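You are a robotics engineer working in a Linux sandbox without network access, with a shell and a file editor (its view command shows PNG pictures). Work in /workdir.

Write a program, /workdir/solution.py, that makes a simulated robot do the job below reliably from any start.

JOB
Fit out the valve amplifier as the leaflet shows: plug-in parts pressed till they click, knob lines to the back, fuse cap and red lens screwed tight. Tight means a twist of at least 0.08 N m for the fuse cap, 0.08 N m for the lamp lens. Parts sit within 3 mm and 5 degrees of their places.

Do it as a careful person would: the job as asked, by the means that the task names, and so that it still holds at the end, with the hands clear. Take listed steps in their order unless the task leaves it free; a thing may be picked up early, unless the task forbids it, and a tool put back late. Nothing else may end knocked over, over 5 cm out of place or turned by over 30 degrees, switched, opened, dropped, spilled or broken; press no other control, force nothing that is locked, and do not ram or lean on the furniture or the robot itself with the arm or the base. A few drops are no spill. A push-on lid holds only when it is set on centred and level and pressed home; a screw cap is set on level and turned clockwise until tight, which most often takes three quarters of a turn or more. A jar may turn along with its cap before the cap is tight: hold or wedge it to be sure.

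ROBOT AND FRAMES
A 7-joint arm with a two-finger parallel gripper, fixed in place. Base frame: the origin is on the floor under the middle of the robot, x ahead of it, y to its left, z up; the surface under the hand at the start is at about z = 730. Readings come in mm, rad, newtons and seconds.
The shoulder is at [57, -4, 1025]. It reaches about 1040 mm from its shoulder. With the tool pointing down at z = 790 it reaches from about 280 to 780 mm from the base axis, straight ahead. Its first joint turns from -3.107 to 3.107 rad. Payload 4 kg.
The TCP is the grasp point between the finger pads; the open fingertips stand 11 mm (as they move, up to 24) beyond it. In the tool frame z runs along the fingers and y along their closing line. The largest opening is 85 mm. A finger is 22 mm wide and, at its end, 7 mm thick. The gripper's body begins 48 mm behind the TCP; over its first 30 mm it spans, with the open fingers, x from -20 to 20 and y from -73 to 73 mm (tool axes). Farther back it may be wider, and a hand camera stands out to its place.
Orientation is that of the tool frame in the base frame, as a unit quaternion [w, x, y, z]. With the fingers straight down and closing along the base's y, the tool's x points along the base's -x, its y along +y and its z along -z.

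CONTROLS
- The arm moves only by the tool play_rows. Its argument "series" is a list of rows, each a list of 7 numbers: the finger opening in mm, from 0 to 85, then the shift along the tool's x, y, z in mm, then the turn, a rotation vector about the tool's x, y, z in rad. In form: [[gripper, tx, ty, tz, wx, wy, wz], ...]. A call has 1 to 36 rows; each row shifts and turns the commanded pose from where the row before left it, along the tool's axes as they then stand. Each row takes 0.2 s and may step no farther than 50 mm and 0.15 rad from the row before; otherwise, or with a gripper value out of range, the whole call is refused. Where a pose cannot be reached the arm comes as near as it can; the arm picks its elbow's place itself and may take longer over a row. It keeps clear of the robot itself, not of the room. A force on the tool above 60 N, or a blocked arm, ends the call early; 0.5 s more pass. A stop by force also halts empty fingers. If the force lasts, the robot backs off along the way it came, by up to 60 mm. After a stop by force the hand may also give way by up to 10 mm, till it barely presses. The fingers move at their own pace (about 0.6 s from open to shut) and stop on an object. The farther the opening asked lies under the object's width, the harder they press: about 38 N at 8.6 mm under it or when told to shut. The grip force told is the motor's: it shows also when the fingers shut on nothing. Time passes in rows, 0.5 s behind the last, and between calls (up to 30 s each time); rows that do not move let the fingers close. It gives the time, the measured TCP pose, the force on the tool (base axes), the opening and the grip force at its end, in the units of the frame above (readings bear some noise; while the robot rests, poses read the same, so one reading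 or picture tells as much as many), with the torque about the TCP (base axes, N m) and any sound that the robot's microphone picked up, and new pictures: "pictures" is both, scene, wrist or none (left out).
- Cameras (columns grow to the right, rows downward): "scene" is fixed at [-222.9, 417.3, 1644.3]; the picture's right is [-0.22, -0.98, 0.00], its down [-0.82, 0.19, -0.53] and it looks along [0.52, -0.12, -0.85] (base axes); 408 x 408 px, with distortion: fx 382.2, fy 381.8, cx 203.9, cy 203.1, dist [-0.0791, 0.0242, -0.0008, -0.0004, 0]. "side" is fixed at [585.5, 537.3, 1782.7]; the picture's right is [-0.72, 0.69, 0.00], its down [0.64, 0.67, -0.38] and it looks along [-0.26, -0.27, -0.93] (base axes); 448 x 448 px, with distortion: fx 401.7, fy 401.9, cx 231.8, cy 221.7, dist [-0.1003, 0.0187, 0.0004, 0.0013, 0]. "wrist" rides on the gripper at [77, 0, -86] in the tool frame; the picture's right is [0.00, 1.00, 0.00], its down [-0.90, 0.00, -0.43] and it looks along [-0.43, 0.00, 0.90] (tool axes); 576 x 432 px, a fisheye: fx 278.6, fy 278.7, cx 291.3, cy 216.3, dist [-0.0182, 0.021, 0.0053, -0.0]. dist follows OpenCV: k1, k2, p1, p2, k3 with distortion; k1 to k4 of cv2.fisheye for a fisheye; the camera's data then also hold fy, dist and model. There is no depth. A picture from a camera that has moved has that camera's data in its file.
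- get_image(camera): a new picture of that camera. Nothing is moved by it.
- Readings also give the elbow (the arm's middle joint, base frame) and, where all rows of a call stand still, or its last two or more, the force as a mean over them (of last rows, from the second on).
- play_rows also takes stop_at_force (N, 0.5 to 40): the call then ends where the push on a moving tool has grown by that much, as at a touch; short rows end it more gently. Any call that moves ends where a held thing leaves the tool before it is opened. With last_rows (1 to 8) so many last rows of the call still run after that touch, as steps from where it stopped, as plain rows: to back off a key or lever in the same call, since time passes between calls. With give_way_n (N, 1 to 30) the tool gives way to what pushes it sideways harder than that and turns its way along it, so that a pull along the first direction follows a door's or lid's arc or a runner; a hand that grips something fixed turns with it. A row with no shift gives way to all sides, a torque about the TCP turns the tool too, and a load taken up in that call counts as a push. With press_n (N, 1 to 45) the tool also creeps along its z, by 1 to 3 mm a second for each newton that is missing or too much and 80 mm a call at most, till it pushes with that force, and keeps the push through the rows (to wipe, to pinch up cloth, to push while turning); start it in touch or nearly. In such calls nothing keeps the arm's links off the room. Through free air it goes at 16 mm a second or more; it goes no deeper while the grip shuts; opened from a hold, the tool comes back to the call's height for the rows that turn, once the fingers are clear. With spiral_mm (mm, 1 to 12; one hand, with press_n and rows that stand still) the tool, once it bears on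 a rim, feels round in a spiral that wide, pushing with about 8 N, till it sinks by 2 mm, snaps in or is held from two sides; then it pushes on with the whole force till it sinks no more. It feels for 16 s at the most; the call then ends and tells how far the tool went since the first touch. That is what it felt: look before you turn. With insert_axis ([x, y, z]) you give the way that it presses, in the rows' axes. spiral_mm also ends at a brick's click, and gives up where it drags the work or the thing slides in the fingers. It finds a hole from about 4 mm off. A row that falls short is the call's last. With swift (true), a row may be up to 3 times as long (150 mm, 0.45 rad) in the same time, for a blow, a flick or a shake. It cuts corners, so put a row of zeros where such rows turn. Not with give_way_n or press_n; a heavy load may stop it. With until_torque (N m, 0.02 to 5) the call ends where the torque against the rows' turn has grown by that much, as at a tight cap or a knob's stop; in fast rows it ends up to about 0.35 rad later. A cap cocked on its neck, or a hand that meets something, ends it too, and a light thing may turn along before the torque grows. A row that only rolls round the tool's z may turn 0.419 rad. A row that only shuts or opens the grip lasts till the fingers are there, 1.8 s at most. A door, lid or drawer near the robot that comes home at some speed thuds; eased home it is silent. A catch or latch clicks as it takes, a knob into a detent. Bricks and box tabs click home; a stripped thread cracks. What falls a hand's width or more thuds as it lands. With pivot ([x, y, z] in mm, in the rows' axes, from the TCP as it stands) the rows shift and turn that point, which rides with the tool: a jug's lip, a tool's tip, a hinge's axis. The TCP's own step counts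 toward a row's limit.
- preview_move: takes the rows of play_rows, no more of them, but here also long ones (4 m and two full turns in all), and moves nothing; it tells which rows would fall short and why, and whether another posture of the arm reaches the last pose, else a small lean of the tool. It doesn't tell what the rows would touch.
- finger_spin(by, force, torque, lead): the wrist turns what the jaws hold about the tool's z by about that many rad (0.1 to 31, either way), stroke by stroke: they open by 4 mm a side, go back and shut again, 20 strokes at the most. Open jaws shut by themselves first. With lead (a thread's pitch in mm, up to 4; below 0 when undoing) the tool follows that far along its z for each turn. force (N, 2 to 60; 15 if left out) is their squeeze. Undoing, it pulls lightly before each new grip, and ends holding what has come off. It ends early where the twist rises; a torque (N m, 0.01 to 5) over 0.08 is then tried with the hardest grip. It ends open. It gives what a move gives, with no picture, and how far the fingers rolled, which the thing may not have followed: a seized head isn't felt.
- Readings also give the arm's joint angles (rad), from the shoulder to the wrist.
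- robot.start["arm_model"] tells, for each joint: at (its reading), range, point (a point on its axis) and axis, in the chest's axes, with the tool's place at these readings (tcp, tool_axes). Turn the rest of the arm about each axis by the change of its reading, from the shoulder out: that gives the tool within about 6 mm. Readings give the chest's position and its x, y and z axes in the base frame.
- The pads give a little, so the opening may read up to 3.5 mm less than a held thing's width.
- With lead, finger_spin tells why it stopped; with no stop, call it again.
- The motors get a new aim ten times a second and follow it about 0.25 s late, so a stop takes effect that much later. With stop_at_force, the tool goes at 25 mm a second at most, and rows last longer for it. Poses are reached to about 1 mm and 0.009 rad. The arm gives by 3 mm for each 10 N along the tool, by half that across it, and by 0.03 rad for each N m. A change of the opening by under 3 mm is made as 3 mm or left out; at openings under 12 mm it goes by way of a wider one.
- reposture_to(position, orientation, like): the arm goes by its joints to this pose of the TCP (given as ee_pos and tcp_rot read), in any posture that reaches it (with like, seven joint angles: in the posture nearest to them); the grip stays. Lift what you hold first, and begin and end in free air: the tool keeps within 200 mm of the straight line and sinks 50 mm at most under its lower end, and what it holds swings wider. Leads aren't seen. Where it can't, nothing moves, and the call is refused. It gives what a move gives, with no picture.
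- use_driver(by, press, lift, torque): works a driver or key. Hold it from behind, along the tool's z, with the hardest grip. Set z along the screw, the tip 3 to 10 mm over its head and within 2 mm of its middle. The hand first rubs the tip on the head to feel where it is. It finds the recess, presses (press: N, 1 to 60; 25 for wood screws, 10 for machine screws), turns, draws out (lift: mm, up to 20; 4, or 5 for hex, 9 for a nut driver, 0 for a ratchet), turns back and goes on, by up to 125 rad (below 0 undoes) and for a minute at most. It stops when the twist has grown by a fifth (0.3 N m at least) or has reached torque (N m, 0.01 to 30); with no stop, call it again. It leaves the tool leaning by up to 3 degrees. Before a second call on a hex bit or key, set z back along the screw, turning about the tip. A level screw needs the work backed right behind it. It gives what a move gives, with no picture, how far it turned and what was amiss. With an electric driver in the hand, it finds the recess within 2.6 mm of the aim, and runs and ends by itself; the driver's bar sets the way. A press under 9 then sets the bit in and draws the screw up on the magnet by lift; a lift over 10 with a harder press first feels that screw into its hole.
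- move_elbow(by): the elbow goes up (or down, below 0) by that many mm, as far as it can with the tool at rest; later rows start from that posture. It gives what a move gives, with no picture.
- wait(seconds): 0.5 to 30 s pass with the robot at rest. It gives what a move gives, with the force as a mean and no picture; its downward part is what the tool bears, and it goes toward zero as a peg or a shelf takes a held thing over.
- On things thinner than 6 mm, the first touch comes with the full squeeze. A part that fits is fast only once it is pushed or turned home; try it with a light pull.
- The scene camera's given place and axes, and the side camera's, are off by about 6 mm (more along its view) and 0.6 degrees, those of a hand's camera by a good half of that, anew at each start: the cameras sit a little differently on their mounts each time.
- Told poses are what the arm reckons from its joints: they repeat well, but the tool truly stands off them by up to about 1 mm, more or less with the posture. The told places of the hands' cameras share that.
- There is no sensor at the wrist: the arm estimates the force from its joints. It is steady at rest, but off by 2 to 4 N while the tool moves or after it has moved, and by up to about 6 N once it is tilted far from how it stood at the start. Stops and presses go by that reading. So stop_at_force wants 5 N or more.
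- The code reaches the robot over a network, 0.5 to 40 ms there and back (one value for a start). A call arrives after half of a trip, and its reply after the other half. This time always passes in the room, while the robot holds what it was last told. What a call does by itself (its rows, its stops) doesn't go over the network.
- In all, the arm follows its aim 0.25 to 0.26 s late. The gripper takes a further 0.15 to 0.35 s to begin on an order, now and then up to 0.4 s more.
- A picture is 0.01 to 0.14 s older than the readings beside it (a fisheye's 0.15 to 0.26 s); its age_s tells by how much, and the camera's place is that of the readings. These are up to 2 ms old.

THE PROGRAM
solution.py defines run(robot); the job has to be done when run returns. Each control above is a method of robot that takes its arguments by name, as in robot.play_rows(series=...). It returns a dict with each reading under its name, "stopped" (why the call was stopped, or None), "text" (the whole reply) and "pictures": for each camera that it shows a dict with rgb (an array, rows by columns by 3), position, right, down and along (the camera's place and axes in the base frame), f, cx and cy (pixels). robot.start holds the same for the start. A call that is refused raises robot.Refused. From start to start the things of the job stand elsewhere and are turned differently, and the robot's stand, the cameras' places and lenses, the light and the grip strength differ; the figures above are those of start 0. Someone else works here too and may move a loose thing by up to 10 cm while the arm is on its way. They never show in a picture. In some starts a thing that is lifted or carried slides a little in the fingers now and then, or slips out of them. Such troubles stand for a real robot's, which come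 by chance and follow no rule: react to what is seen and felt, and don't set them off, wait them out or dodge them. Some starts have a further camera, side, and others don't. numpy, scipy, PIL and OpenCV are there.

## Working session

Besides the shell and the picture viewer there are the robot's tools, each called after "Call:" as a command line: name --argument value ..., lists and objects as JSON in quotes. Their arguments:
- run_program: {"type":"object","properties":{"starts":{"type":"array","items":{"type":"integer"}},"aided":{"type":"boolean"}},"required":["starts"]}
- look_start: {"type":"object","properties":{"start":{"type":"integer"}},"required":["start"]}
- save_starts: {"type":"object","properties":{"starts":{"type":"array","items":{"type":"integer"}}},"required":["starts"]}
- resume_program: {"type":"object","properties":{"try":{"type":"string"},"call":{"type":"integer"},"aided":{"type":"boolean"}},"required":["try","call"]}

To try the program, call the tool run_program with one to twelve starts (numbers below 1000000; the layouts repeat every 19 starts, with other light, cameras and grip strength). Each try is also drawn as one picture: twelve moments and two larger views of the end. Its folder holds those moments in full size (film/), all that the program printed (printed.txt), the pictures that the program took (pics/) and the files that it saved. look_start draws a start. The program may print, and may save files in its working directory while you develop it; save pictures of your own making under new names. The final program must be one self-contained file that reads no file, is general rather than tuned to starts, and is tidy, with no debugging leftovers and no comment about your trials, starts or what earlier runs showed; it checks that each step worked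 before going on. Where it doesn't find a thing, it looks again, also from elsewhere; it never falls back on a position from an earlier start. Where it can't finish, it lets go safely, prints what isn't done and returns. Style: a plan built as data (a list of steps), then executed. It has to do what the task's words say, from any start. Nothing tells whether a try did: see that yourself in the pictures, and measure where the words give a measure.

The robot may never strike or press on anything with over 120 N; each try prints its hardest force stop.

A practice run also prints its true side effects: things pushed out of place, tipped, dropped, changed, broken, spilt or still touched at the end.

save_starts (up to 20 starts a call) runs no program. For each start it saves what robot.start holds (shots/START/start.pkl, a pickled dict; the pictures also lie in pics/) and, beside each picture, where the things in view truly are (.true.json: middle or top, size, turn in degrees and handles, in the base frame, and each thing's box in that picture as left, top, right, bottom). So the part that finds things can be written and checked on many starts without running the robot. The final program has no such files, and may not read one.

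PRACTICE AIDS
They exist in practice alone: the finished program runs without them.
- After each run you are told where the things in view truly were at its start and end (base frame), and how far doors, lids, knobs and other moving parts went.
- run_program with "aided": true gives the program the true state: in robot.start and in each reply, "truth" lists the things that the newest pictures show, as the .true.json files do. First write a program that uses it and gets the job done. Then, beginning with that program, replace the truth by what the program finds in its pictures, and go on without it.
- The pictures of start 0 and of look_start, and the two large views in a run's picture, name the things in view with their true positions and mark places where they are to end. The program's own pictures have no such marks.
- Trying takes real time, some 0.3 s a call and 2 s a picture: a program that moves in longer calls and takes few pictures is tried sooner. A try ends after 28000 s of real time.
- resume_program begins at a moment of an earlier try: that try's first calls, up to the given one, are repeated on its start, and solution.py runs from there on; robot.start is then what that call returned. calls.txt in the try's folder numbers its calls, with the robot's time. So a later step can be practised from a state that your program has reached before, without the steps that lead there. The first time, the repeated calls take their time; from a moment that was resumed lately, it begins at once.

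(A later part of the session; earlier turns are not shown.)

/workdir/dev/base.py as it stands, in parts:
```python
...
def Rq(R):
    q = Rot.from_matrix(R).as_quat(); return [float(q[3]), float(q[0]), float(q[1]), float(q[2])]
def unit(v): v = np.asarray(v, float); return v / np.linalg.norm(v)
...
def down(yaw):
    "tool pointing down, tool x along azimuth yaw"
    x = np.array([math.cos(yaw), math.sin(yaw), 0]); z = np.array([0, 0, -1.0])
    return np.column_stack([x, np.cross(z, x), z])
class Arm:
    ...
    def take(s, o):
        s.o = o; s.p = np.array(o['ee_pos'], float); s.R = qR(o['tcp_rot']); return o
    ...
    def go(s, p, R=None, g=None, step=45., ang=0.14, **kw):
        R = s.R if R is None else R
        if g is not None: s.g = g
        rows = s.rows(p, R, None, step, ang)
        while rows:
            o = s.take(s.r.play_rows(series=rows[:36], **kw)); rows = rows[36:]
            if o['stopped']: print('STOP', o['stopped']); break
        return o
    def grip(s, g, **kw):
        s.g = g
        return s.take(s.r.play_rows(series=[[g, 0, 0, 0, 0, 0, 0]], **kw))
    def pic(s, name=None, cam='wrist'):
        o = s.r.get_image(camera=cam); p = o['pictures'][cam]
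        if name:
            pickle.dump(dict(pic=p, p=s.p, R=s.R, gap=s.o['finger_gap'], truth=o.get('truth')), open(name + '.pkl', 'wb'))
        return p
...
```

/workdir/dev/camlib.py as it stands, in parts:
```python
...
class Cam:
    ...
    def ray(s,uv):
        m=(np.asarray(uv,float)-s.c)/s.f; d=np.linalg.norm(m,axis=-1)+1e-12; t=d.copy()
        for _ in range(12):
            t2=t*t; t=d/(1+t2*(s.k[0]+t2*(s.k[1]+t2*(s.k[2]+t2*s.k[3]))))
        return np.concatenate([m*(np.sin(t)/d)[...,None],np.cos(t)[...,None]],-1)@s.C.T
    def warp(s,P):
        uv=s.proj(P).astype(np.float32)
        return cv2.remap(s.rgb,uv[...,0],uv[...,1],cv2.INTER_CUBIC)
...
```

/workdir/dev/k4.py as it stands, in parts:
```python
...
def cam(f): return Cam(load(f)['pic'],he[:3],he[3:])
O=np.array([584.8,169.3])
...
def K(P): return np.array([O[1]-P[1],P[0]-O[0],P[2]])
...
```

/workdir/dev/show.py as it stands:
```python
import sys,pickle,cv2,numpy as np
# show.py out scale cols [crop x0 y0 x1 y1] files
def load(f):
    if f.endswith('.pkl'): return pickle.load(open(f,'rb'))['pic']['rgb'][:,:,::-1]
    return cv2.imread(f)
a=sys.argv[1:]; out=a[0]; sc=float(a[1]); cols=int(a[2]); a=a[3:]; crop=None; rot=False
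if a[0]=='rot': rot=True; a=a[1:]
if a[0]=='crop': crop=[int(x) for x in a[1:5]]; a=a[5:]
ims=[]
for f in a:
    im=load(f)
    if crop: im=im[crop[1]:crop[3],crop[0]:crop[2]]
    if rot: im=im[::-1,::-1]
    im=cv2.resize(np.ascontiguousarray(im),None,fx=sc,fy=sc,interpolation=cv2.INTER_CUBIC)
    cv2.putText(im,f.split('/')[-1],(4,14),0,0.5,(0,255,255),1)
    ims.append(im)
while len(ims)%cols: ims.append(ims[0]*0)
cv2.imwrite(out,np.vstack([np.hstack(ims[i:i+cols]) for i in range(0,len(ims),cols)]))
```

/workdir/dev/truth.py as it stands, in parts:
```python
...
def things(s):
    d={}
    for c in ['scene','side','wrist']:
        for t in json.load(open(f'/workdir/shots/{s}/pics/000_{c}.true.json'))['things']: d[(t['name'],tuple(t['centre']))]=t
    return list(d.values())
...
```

View /workdir/v/a.png

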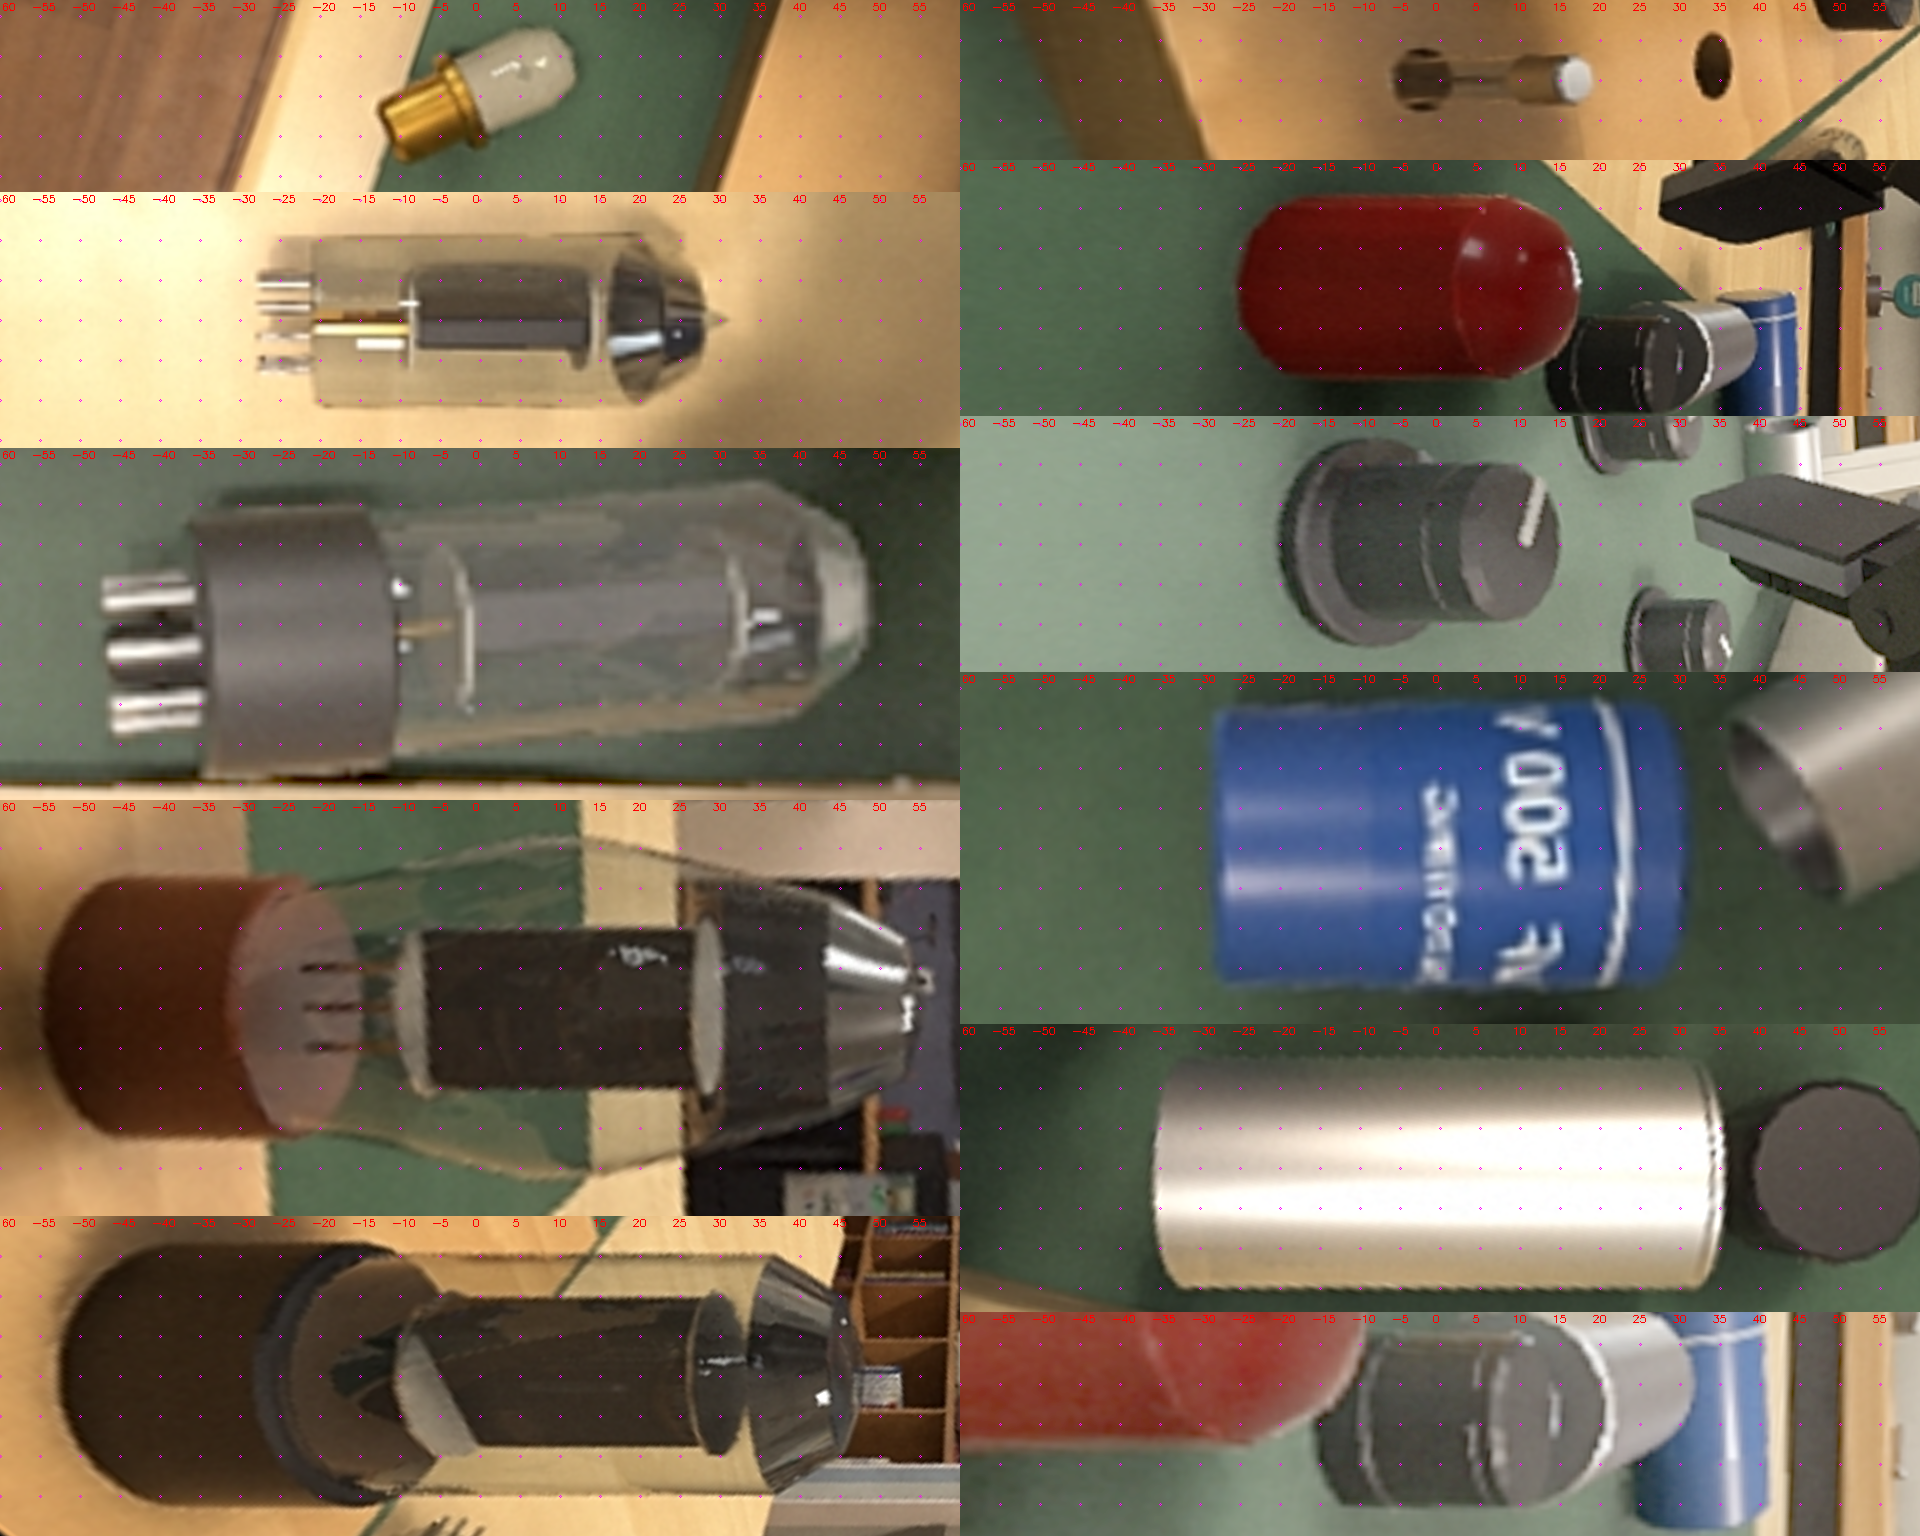

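View /workdir/v/b.png

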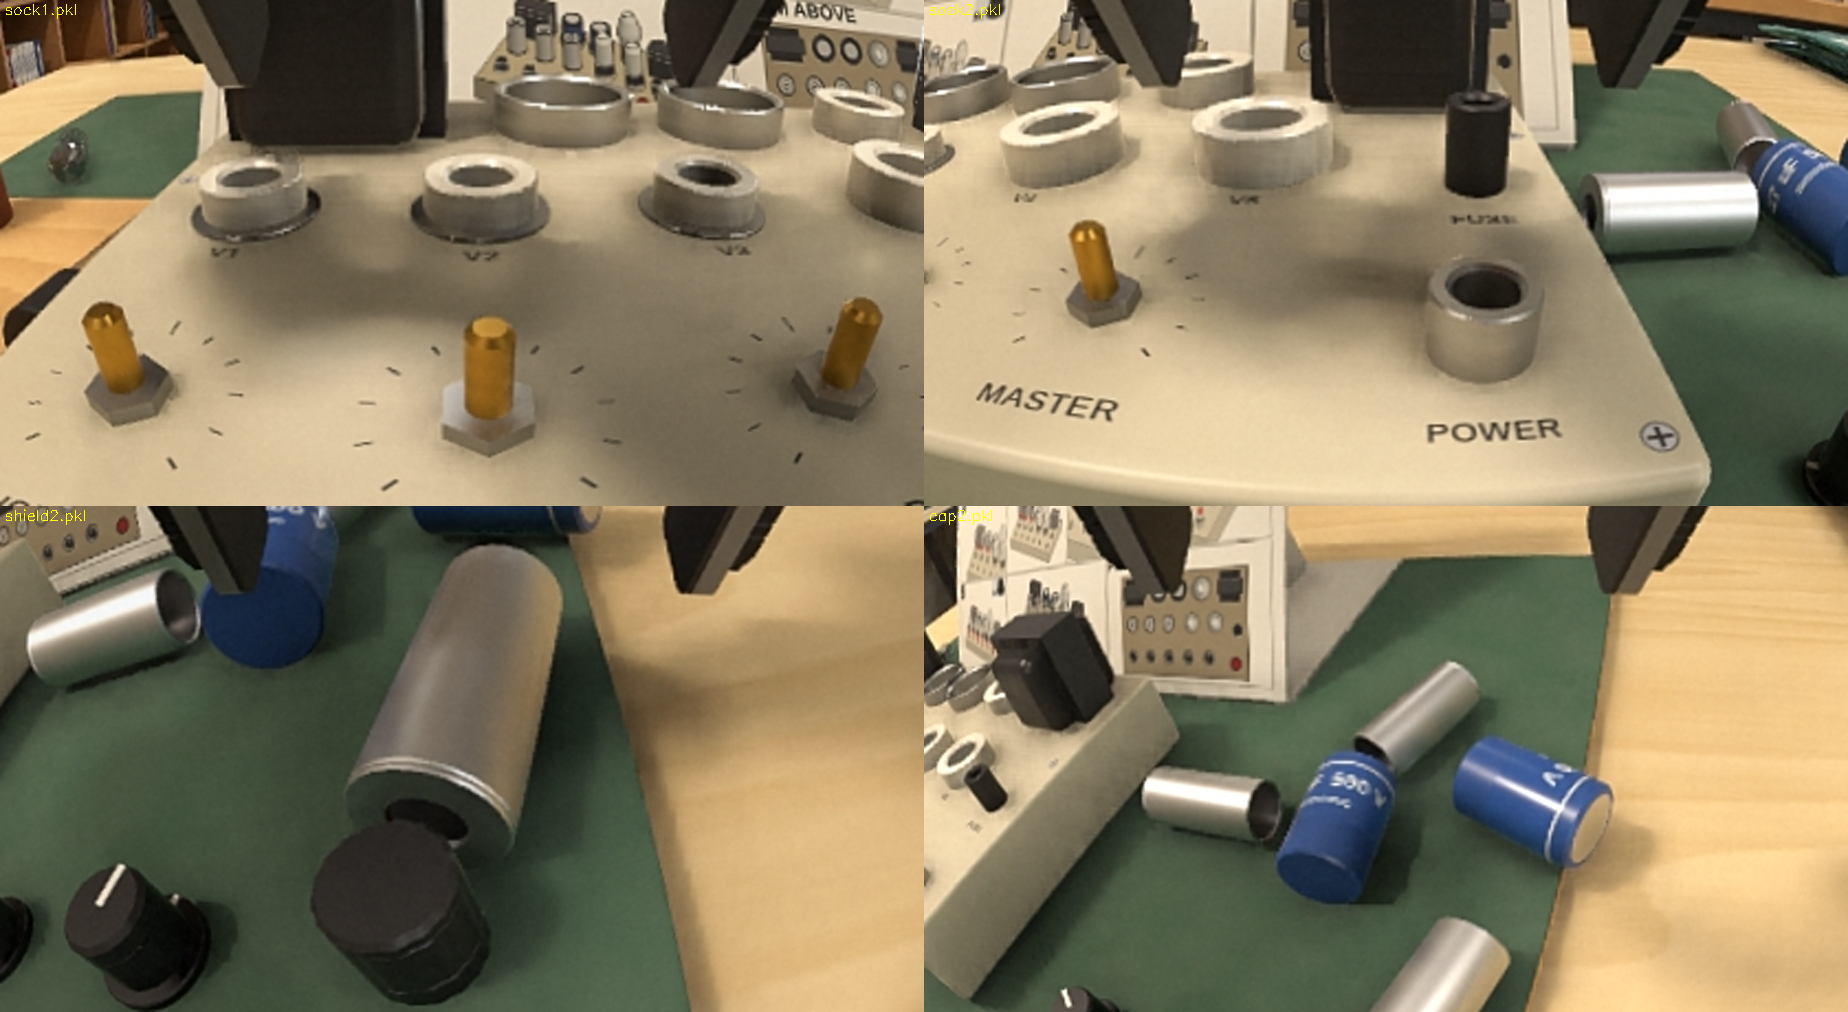

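View /workdir/v/c.png

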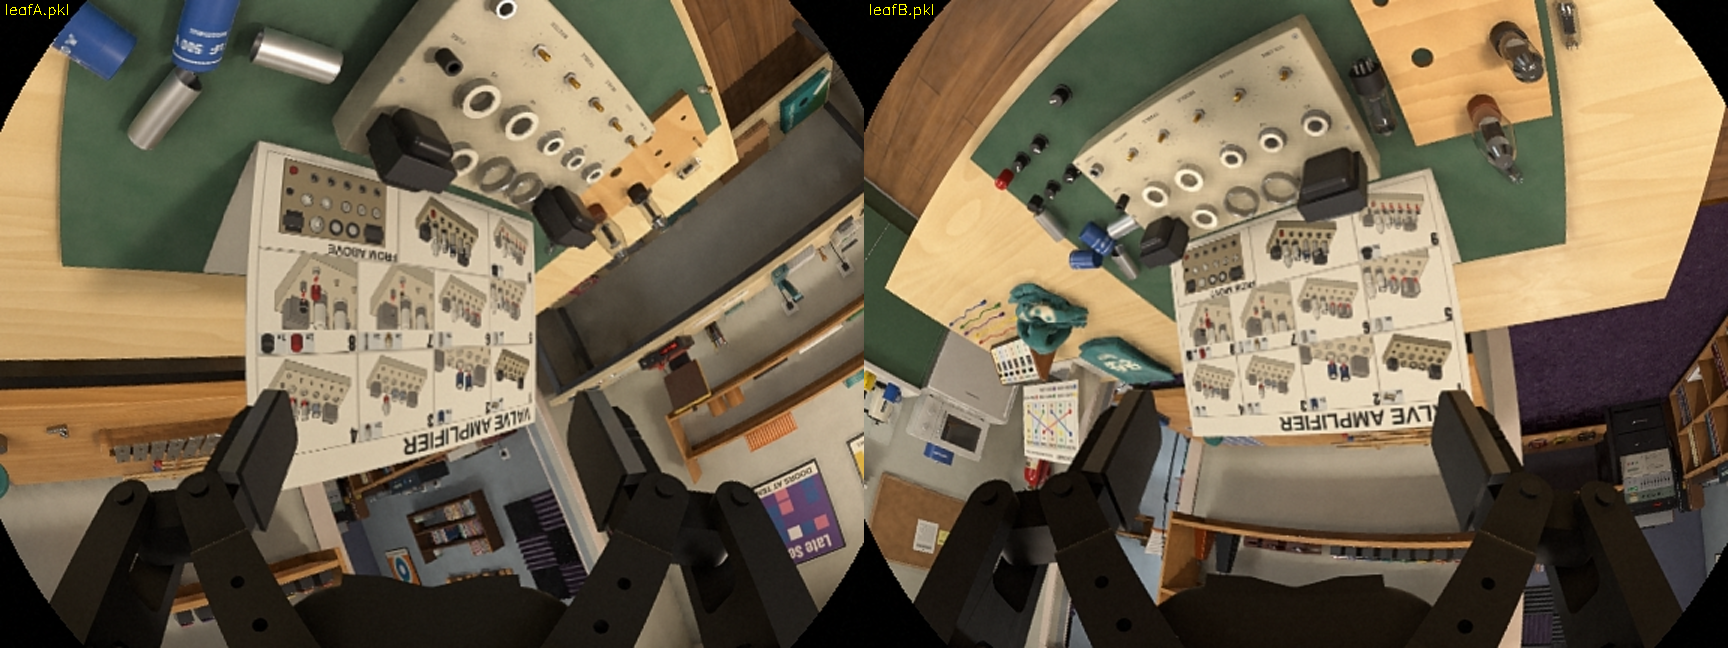

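```bash
cd /workdir
python3 - <<'EOF'
import sys; sys.path.insert(0,'dev')
from k4 import *
np.set_printoptions(precision=1,suppress=True)
R='runs/007_start4/'
A=cam(R+'leafA.pkl');B=cam(R+'leafB.pkl')
def at(c,uv,z): r=c.ray(np.array(uv,float)/1.5); return K(c.p+r*(z-c.p[2])/r[2])
def atu(c,uv,u): r=c.ray(np.array(uv,float)/1.5); return K(c.p+r*((O[1]-u)-c.p[1])/r[1])
p=at(A,(259,141),743); print(p, at(B,(1431-864,169),743), at(A,(205,273),743))
print(atu(B,(1195-864,436),p[0]),atu(A,(535,420),-p[0]),atu(A,(247,350),p[0]))
print('table',at(B,(1665-864,298),730))
EOF
cat > dev/kin.py <<'EOF'
SHOULDER = np.array([60.0, 0.0, 1024.8]); UPPER, FORE, HANDL = 420.8, 314.3, 309.5
LIM_LO = np.array([-3.054, -2.199, -3.054, 0.035, -3.054, -2.042, -3.054]); LIM_HI = np.array([3.054, 2.199, 3.054, 2.531, 3.054, 2.042, 3.054])
def _rz(a):
    c, s = np.cos(a), np.sin(a); z = 0 * a
    return np.stack([np.stack([c, -s, z], -1), np.stack([s, c, z], -1), np.stack([z, z, z + 1], -1)], -2)
def _ry(a):
    c, s = np.cos(a), np.sin(a); z = 0 * a
    return np.stack([np.stack([c, z, s], -1), np.stack([z, z + 1, z], -1), np.stack([-s, z, c], -1)], -2)
def wrap(a): return (a + np.pi) % (2 * np.pi) - np.pi
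def postures(p, R, sw=np.radians(np.arange(-70, 71, 5))):
    W = p - HANDL * R[:, 2] - SHOULDER; d = np.linalg.norm(W); n = W / d
    if d > UPPER + FORE - 1: return np.zeros((0, 7)), np.zeros(0), np.zeros(0)
    x = (UPPER**2 - FORE**2 + d * d) / (2 * d); h = math.sqrt(max(UPPER**2 - x * x, 0))
    up = unit(np.array([0, 0, 1.]) - n * n[2]); side = np.cross(n, up)
    E = x * n + h * (np.cos(sw)[:, None] * up + np.sin(sw)[:, None] * side)
    out = []
    for back in (1, -1):
        q1 = np.arctan2(back * E[:, 1], back * E[:, 0]); q2 = back * np.arccos(E[:, 2] / UPPER)
        A = _rz(q1) @ _ry(q2); f = np.einsum('nji,nj->ni', A, (W - E) / FORE)
        q3 = -np.arctan2(f[:, 1], f[:, 0]); q4 = np.arccos(np.clip(f[:, 2], -1, 1))
        B = A @ _rz(-q3) @ _ry(q4); M = B.transpose(0, 2, 1) @ R @ np.diag([-1, -1, 1.])
        for fl in (1, -1):
            q6 = fl * np.arccos(np.clip(M[:, 2, 2], -1, 1)); q5 = -np.arctan2(fl * M[:, 1, 2], fl * M[:, 0, 2]); q7 = -np.arctan2(fl * M[:, 2, 1], -fl * M[:, 2, 0])
            out.append(np.stack([q1, q2, q3, q4, q5, q6, q7], 1))
    q = np.vstack(out)
    return q, np.minimum(q - LIM_LO, LIM_HI - q).min(1), np.tile(sw, 4)
def bestq(p, R, near=None):
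    q, m, sw = postures(np.asarray(p, float), R)
    if not len(q) or m.max() < 0.02: return None
    c = np.abs(sw) + 8 * np.maximum(0, 0.35 - m) + 100 * (m < 0.02) + 0.3 * np.abs(q[:, 2]) + 2 * np.maximum(0, 0.3 - np.abs(q[:, 5]))
    if near is not None: c = c + 0.15 * np.abs(q - near).sum(1)
    return q[c.argmin()]
def station(a, p, R):
    q = bestq(p, R, np.array(a.o['joint angles']))
    t = a.o['t']
    o = a.take(a.r.reposture_to(position=[float(x) for x in p], orientation=Rq(R), like=[float(x) for x in q]))
    print('  station', q, np.array(o['joint angles']) - q, a.p - p, 'dt %.1f' % (o['t'] - t), o['stopped'])
    return o
def brief(o):
    skip = ('chest', 'elbow', 'joint', 'tcp_rot', 'moment')
    return ' | '.join(l for l in o['text'].split('\n') if not l.startswith(skip))
def tr(a, name, near):
    o = a.r.get_image(camera='scene')
    T = [t for t in o.get('truth') or [] if t['name'] == name]
    if T:
        t = min(T, key=lambda t: np.linalg.norm(np.array(t['centre']) - near)); print('  TRUTH', name, t['centre'], t['yaw'], t['tilt'], {k: v for k, v in t.items() if k not in ('name', 'centre', 'yaw', 'tilt', 'size', 'box', 'foot_top_z')})
def tip(g): return 11 + math.sqrt(57.5**2 - (g / 2 - 5.5)**2) - 44
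def K4(u, v, z): return np.array([584.8 + v, 169.3 - u, z])
EOF
cat > dev/e2.py <<'EOF'
def run(robot):
    a = Arm(robot)
    R = down(math.pi/2)
    def job(name, src, ztip, dia, dst, zb0, zrim, force, off=(0,0), R=R, R2=R, spiral=3):
        "src xy, ztip: fingertip height at the grasp, zb0: part's bottom at the source, dst xy, zrim"
        print('==', name)
        z = ztip + tip(dia)
        a.go([a.p[0], a.p[1], 960]); station(a, np.array([*src[:2], 960]), R); a.go([*src[:2], z + 30], R, g=dia + 16); a.go([*src[:2], z], R, step=10); a.go([*src[:2], z], R)
        print(brief(a.grip(0))); print(brief(a.grip(0)))
        drop = z - zb0
        a.go([*src[:2], z + 20], R, step=5); a.go([*src[:2], 880 + drop], R)
        d = np.array(dst[:2]) + off
        a.go([*d, 880 + drop], R2); a.go([*d, zrim + drop + 4], R2, step=25); a.go([*d, zrim + drop + 4], R2); print(' err', a.p - [*d, zrim + drop + 4]); a.pic(name + 'A')
        tr(a, name, a.p - [0, 0, 20])
        if force:
            o = a.take(robot.play_rows(series=[[0, 0, 0, 0, 0, 0, 0]] * 10, press_n=force, spiral_mm=spiral)); print(brief(o)); print(' bottom z', a.p[2] - drop, a.p[:2] - dst[:2])
            tr(a, name, a.p - [0, 0, 20])
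            o = a.go(a.p + [0, 0, 8], step=1, stop_at_force=5); print(brief(o))
        else:
            o = a.go(a.p + [0, 0, -20], step=1, stop_at_force=6); print(brief(o)); print(' bottom z', a.p[2] - drop)
            for i in range(2):
                o = a.take(robot.finger_spin(by=9, force=20, torque=0.12, lead=1.5)); print(brief(o)); tr(a, name, a.p - [0, 0, 20])
        a.grip(dia + 16); a.go(a.p + [0, 0, 60], step=20); tr(a, name, a.p - [0, 0, 80]); a.pic(name + 'B')
    job('rectifier valve', K4(-288, 63, 0), 744 + 50, 43, K4(56, 62, 0), 744, 805, 25)
    job('power valve', K4(-330, -10, 0), 744 + 50, 30, K4(32, 2, 0), 744, 805, 25, off=(2, 0), R2=down(0))
    job('fuse', K4(-325, -143, 0), 764, 6, K4(138, -12, 0), 742, 813, 15, R2=down(math.pi/2), spiral=2)
    job('lamp lens', K4(340, -137, 0), 750, 23, K4(132, -68, 0), 742, 804, 0, R=down(math.pi/2))
    job('control knob', K4(228, -137, 0), 748, 20, K4(-128, -60, 0), 742, 808, 20, R2=down(math.pi/2-math.radians(25)))
    job('control knob', K4(284, -137, 0), 748, 20, K4(-78, -60, 0), 742, 808, 20,off=(1.5,0))
EOF
cat dev/base.py dev/kin.py dev/e2.py > solution.py
```

```text
[208.  137.6 743. ] [-210.2  140.3  743. ] [207. 331. 743.]
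[ 208.   286.4 1006.7] [-208.   282.2 1005.2] [208.  227.4 899.1]
table [-618.7  578.9  730. ]
```

Call:
run_program --starts '[4]' --aided true

```text
start 4: the program crashed; ended at 1 s after 1 calls; force stops 0; side effects: none; picture: runs/008_start4/film.png
truly, at the start (base frame, mm): fuse middle [442.0, 495.0, 758.0], turned -90.0 degrees; small valve middle [582.0, 570.0, 740.0], turned 91.0 degrees; valve shield middle [631.0, -50.0, 756.0], turned 2.0 degrees; small valve middle [742.0, 471.0, 752.0], turned -61.0 degrees; valve shield middle [702.0, -130.0, 756.0], turned 69.0 degrees; small valve middle [475.0, 614.0, 741.0], turned -90.0 degrees; valve shield middle [560.0, -181.0, 756.0], turned 76.0 degrees; power valve middle [575.0, 500.0, 790.0], turned -90.0 degrees; power valve middle [602.0, 354.0, 758.0], turned 9.0 degrees; rectifier valve middle [648.0, 458.0, 799.0], turned -90.0 degrees; smoothing capacitor middle [628.0, -119.0, 760.0], turned -83.0 degrees; smoothing capacitor middle [656.0, -195.0, 759.0], turned 159.0 degrees; pilot lamp middle [390.0, 409.0, 748.0], turned -108.0 degrees; fuse cap middle [515.0, -170.0, 753.0], turned -90.0 degrees; lamp lens middle [448.0, -170.0, 757.0], turned -90.0 degrees; control knob middle [448.0, -58.0, 751.0], turned -65.0 degrees
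truly, at the end (base frame, mm): fuse middle [442.0, 495.0, 758.0], turned -90.0 degrees; small valve middle [582.0, 570.0, 740.0], turned 91.0 degrees; valve shield middle [631.0, -50.0, 756.0], turned 2.0 degrees; small valve middle [742.0, 471.0, 752.0], turned -61.0 degrees; valve shield middle [702.0, -130.0, 756.0], turned 69.0 degrees; small valve middle [475.0, 614.0, 741.0], turned -90.0 degrees; valve shield middle [560.0, -181.0, 756.0], turned 76.0 degrees; power valve middle [575.0, 500.0, 790.0], turned -90.0 degrees; power valve middle [602.0, 354.0, 758.0], turned 9.0 degrees; rectifier valve middle [648.0, 458.0, 799.0], turned -90.0 degrees; smoothing capacitor middle [628.0, -119.0, 760.0], turned -83.0 degrees; smoothing capacitor middle [656.0, -195.0, 759.0], turned 159.0 degrees; pilot lamp middle [390.0, 409.0, 748.0], turned -108.0 degrees; fuse cap middle [515.0, -170.0, 753.0], turned -90.0 degrees; lamp lens middle [448.0, -170.0, 757.0], turned -90.0 degrees; control knob middle [448.0, -58.0, 751.0], turned -65.0 degrees
== rectifier valve
Traceback (most recent call last):
  File "solution.py", line 124, in run
    job('rectifier valve', K4(-288, 63, 0), 744 + 50, 43, K4(56, 62, 0), 744, 805, 25)
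    ~~~^^^^^^^^^^^^^^^^^^^^^^^^^^^^^^^^^^^^^^^^^^^^^^^^^^^^^^^^^^^^^^^^^^^^^^^^^^^^^^^
  File "solution.py", line 108, in job
    a.go([a.p[0], a.p[1], 960]); station(a, np.array([*src[:2], 960]), R); a.go([*src[:2], z + 30], R, g=dia + 16); a.go([*src[:2], z], R, step=10); a.go([*src[:2], z], R)
                                 ~~~~~~~^^^^^^^^^^^^^^^^^^^^^^^^^^^^^^^^^
  File "solution.py", line 88, in station
    o = a.take(a.r.reposture_to(position=[float(x) for x in p], orientation=Rq(R), like=[float(x) for x in q]))
                                                                                                           ^
TypeError: 'NoneType' object is not iterable
```

```bash
cd /workdir; cat $(ls -d runs/* | tail -1)/printed.txt
```

```text
== rectifier valve
Traceback (most recent call last):
  File "solution.py", line 124, in run
    job('rectifier valve', K4(-288, 63, 0), 744 + 50, 43, K4(56, 62, 0), 744, 805, 25)
    ~~~^^^^^^^^^^^^^^^^^^^^^^^^^^^^^^^^^^^^^^^^^^^^^^^^^^^^^^^^^^^^^^^^^^^^^^^^^^^^^^^
  File "solution.py", line 108, in job
    a.go([a.p[0], a.p[1], 960]); station(a, np.array([*src[:2], 960]), R); a.go([*src[:2], z + 30], R, g=dia + 16); a.go([*src[:2], z], R, step=10); a.go([*src[:2], z], R)
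                                 ~~~~~~~^^^^^^^^^^^^^^^^^^^^^^^^^^^^^^^^^
  File "solution.py", line 88, in station
    o = a.take(a.r.reposture_to(position=[float(x) for x in p], orientation=Rq(R), like=[float(x) for x in q]))
                                                                                                           ^
TypeError: 'NoneType' object is not iterable
```

```bash
cd /workdir
python3 - <<'EOF'
import sys; sys.path.insert(0,'dev')
from k4 import *
R='runs/004_start4/'
def top(f,c0,w=45):
    c=cam(f); x,y=np.meshgrid(np.arange(-w,w,.2),np.arange(w,-w,-.2))
    im=c.warp(np.stack([c0[0]+x,c0[1]+y,0*x+c0[2]],-1))[:,:,::-1].copy()
    for az in range(0,360,10):
        p=(int(225+200*np.cos(np.radians(az))),int(225-200*np.sin(np.radians(az)))); cv2.circle(im,p,2,(255,0,255),-1); cv2.putText(im,str(az),p,0,.3,(0,0,255))
    cv2.circle(im,(225,225),2,(255,0,255),-1)
    return im
cv2.imwrite('v/a.png',np.hstack([top(R+'l0.pkl',[390,408.5,748]),top(R+'r3.pkl',[656,-195.5,759.5]),top(R+'r2.pkl',[560,-181.5,756]),top(R+'l4.pkl',[582,569.5,741])]))
EOF
```

```text
(no output)
```

View /workdir/v/a.png

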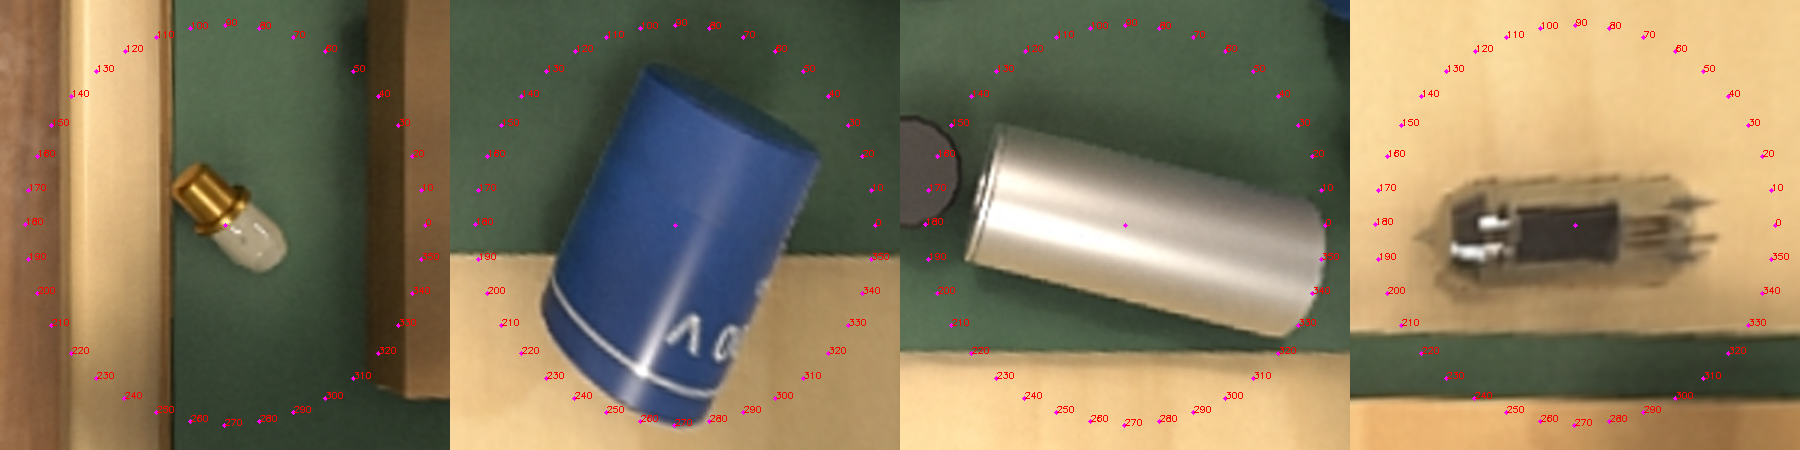

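```bash
cd /workdir; cat >> dev/kin.py <<'EOF'
UP = np.array([0, 0, 1.])
def AZ(d, t=90): d = math.radians(d); t = math.radians(t); return np.array([math.cos(d) * math.sin(t), math.sin(d) * math.sin(t), math.cos(t)])
def gpose(b, ax, e, phi, h, depth, dia):
    e = unit(e - ax * (e @ ax)); f = math.radians(phi)
    x = math.cos(f) * e - math.sin(f) * ax; z = -math.cos(f) * ax - math.sin(f) * e
    return b + h * ax - (tip(dia) - depth) * z, np.column_stack([x, np.cross(z, x), z])
def job(a, name, b, ax, e, phi, h, depth, dia, dst, e2, force, off=(0, 0), spiral=3, clear=14, screw=False):
    robot = a.r
    print('==', name)
    p, R = gpose(b, ax, e, phi, h, depth, dia)
    a.go([a.p[0], a.p[1], max(a.p[2], 900)]); station(a, np.array([*p[:2], 900]), R)
    a.go(p + UP * 35, R, g=min(85, dia + clear)); a.go(p, R, step=8); a.go(p, R); print(' err', a.p - p)
    a.grip(0); print(brief(a.grip(0)))
    bt = a.R.T @ (b - a.p)
    a.go(p + UP * 20, R, step=5); a.go([*p[:2], 920], R); a.pic(name + 'H')
    d = np.array(dst) + [*off, 0]
    p2, R2 = gpose(d, UP, e2, phi, h, depth, dia)
    station(a, p2 + UP * 75, R2); a.go(p2 + UP * 4, R2, step=20); a.go(p2 + UP * 4, R2); a.grip(0); print(' err', a.p - p2 - UP * 4, a.o['finger_gap']); a.pic(name + 'A')
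    tr(a, name, d)
    def where(): print('  bottom', a.p + a.R @ bt - dst)
    if force:
        o = a.take(robot.play_rows(series=[[0, 0, 0, 0, 0, 0, 0]] * 10, press_n=force, spiral_mm=spiral, insert_axis=[float(x) for x in -a.R[2]])); print(brief(o)); where()
        tr(a, name, d)
        o = a.go(a.p + [0, 0, 10], step=1, stop_at_force=5); print(brief(o)); where()
    else:
        o = a.go(a.p + [0, 0, -30], step=1, stop_at_force=6); print(brief(o)); where()
        if screw:
          for i in range(2):
            o = a.take(robot.finger_spin(by=9, force=20, torque=0.12, lead=1.5)); print(brief(o)); where(); tr(a, name, d)
    a.grip(min(85, dia + clear)); a.go(a.p + [0, 0, 70], step=20); tr(a, name, d); a.pic(name + 'B')
EOF
cat > dev/e2.py <<'EOF'
def run(robot):
    a = Arm(robot)
    ax = AZ(245); job(a, 'smoothing capacitor', np.array([656, -195.5, 759.5]) - 27.5 * ax, ax, UP, 38, 42, 17, 35, K4(0, 62, 805), AZ(180), 25)
    job(a, 'rectifier valve', K4(-288, 63, 744), UP, AZ(35), -25, 67, 14, 43, K4(56, 62, 805), AZ(0), 25)
    job(a, 'power valve', K4(-330, -10, 744), UP, AZ(45), -15, 70, 16, 30, K4(32, 2, 805), AZ(0), 25, off=(2, 0))
    ax = AZ(183); job(a, 'small valve', np.array([582, 568.7, 741]) - 27.5 * ax, ax, AZ(93, 25), 45, 34, 10, 22, K4(-78, 2, 802), AZ(180), 20, clear=7)
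    ax = AZ(166); job(a, 'valve shield', np.array([560, -181.5, 756]) - 32 * ax, ax, UP, 45, 45, 14, 28, K4(-78, 2, 802), AZ(180), 15)
    ax = AZ(314,95); job(a, 'pilot lamp', np.array([390, 408.5, 748]) - 12.5 * ax, ax, UP, 45, 11, -3, 12, K4(132, -68, 804), AZ(200), 15, spiral=2) if False else None
    job(a, 'fuse', K4(-325, -143, 742), UP, AZ(90), 0, 27, 5, 6, K4(138, -12, 813), AZ(0), 15, spiral=2)
    job(a, 'lamp lens', K4(340, -137, 742), UP, AZ(90), 0, 15, 7, 23, K4(132, -68, 804), AZ(90), 0, screw=True)
    job(a, 'control knob', K4(228, -137, 742), UP, AZ(90), 0, 12, 7, 20, K4(-128, -60, 808), AZ(65), 20)
    job(a, 'control knob', K4(284, -137, 742), UP, AZ(90), 0, 12, 7, 20, K4(-28, -60, 808), AZ(90), 20, off=(1.5, 0))
EOF
cat dev/base.py dev/kin.py dev/e2.py > solution.py
```

```text
(no output)
```

Call:
run_program --starts '[4]' --aided true

```text
start 4: the program ran to its end; ended at 401 s after 209 calls; force stops 0; side effects: none; picture: runs/009_start4/film.png
truly, at the start (base frame, mm): fuse middle [442.0, 495.0, 758.0], turned -90.0 degrees; small valve middle [582.0, 570.0, 740.0], turned 91.0 degrees; valve shield middle [631.0, -50.0, 756.0], turned 2.0 degrees; small valve middle [742.0, 471.0, 752.0], turned -61.0 degrees; valve shield middle [702.0, -130.0, 756.0], turned 69.0 degrees; small valve middle [475.0, 614.0, 741.0], turned -90.0 degrees; valve shield middle [560.0, -181.0, 756.0], turned 76.0 degrees; power valve middle [575.0, 500.0, 790.0], turned -90.0 degrees; power valve middle [602.0, 354.0, 758.0], turned 9.0 degrees; rectifier valve middle [648.0, 458.0, 799.0], turned -90.0 degrees; smoothing capacitor middle [628.0, -119.0, 760.0], turned -83.0 degrees; smoothing capacitor middle [656.0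, -195.0, 759.0], turned 159.0 degrees; pilot lamp middle [390.0, 409.0, 748.0], turned -108.0 degrees; fuse cap middle [515.0, -170.0, 753.0], turned -90.0 degrees; lamp lens middle [448.0, -170.0, 757.0], turned -90.0 degrees; control knob middle [448.0, -58.0, 751.0], turned -65.0 degrees
truly, at the end (base frame, mm): small valve middle [627.0, 249.0, 820.0], turned -139.0 degrees; valve shield middle [631.0, -50.0, 756.0], turned 2.0 degrees; small valve middle [742.0, 471.0, 752.0], turned -61.0 degrees; valve shield middle [702.0, -130.0, 756.0], turned 69.0 degrees; small valve middle [475.0, 614.0, 741.0], turned -90.0 degrees; valve shield middle [584.0, 247.0, 816.0], turned -89.0 degrees; power valve middle [611.0, 94.0, 817.0], turned 167.0 degrees; power valve middle [602.0, 354.0, 758.0], turned 9.0 degrees; rectifier valve middle [649.0, 115.0, 850.0], turned -128.0 degrees; smoothing capacitor middle [628.0, -119.0, 760.0], turned -83.0 degrees; smoothing capacitor middle [618.0, 175.0, 820.0], turned -69.0 degrees; pilot lamp middle [390.0, 409.0, 748.0], turned -108.0 degrees; fuse cap middle [515.0, -170.0, 753.0], turned -90.0 degrees; lamp lens middle [517.0, 38.0, 813.0], turned -42.0 degrees; control knob middle [525.0, 298.0, 805.0], turned -90.0 degrees; control knob middle [525.0, 198.0, 805.0], turned -129.0 degrees
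.7  -0.32] dt 4.1 None
 err [-0.5   0.6  -0.02] 20.1
  TRUTH control knob [524.0, 298.0, 821.0] -90.0 0 {}
t: 369.8 | ee_pos: [525.7, 298.1, 825.9] | wrist_force: [0.8, 0.5, 1.6] | mean force: [0.18, -0.42, 8.49] | finger_gap: 20.1 | gripper_force: 38.7 | the tool went since the first touch: [0.4, 0.5, -1.1] | heard: snap | stopped in row 10: it sank and bears again, or is held from two sides; the commanded pose is now the measured one
  bottom [  0.29  -0.07 -12.09]
  TRUTH control knob [525.0, 298.0, 805.0] -90.0 0 {}
STOP stopped in row 5: the force on the tool changed by as much as was asked; the commanded pose now lies on the row's line, as far along as the tool got
t: 371.4 | ee_pos: [525.7, 298.1, 825.9] | wrist_force: [-0.2, -0.5, 0.9] | finger_gap: 20.1 | gripper_force: 39.0 | stopped in row 5: the force on the tool changed by as much as was asked; the commanded pose now lies on the row's line, as far along as the tool got
  bottom [  0.29  -0.07 -12.09]
  TRUTH control knob [525.0, 298.0, 805.0] -90.0 0 {}
== control knob
  station [-0.29  0.4  -0.    1.87  0.    0.87  1.86] [-0.03  0.   -0.03 -0.    0.01  0.   -0.01] [-0.1  0.2  0.3] dt 4.5 None
 err [ 0.4   0.5  -0.12]
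t: 384.5 | ee_pos: [448.1, -114.2, 771.2] | wrist_force: [-0.2, -0.5, -0.2] | mean force: [-0.22, -0.46, -0.19] | finger_gap: 20.1 | gripper_force: 38.6
  station [ 0.4   0.58 -0.    1.5  -0.    1.06  1.17] [-0.03  0.   -0.04  0.    0.03 -0.01 -0.02] [-0.1   0.6  -0.22] dt 2.7 None
 err [ 0.   -0.4   0.08] 20.1
  TRUTH control knob [526.0, 197.0, 822.0] -129.0 0 {}
t: 397.1 | ee_pos: [525.4, 197.8, 824.8] | wrist_force: [-0.7, 0.4, 0.7] | mean force: [-2.84, -0.48, 8.31] | finger_gap: 20.1 | gripper_force: 38.4 | the tool went since the first touch: [-0.7, 0.5, -10.7] | heard: snap | stopped in row 10: it sank and bears again, or is held from two sides; the commanded pose is now the measured one
  bottom [  0.47  -0.   -12.4 ]
  TRUTH control knob [525.0, 198.0, 805.0] -129.0 0 {}
STOP stopped in row 5: the force on the tool changed by as much as was asked; the commanded pose now lies on the row's line, as far along as the tool got
t: 398.6 | ee_pos: [525.4, 197.8, 824.8] | wrist_force: [-0.9, -0.2, -0.3] | finger_gap: 20.1 | gripper_force: 39.0 | stopped in row 5: the force on the tool changed by as much as was asked; the commanded pose now lies on the row's line, as far along as the tool got
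  bottom [  0.47  -0.   -12.4 ]
  TRUTH control knob [525.0, 198.0, 805.0] -129.0 0 {}
```

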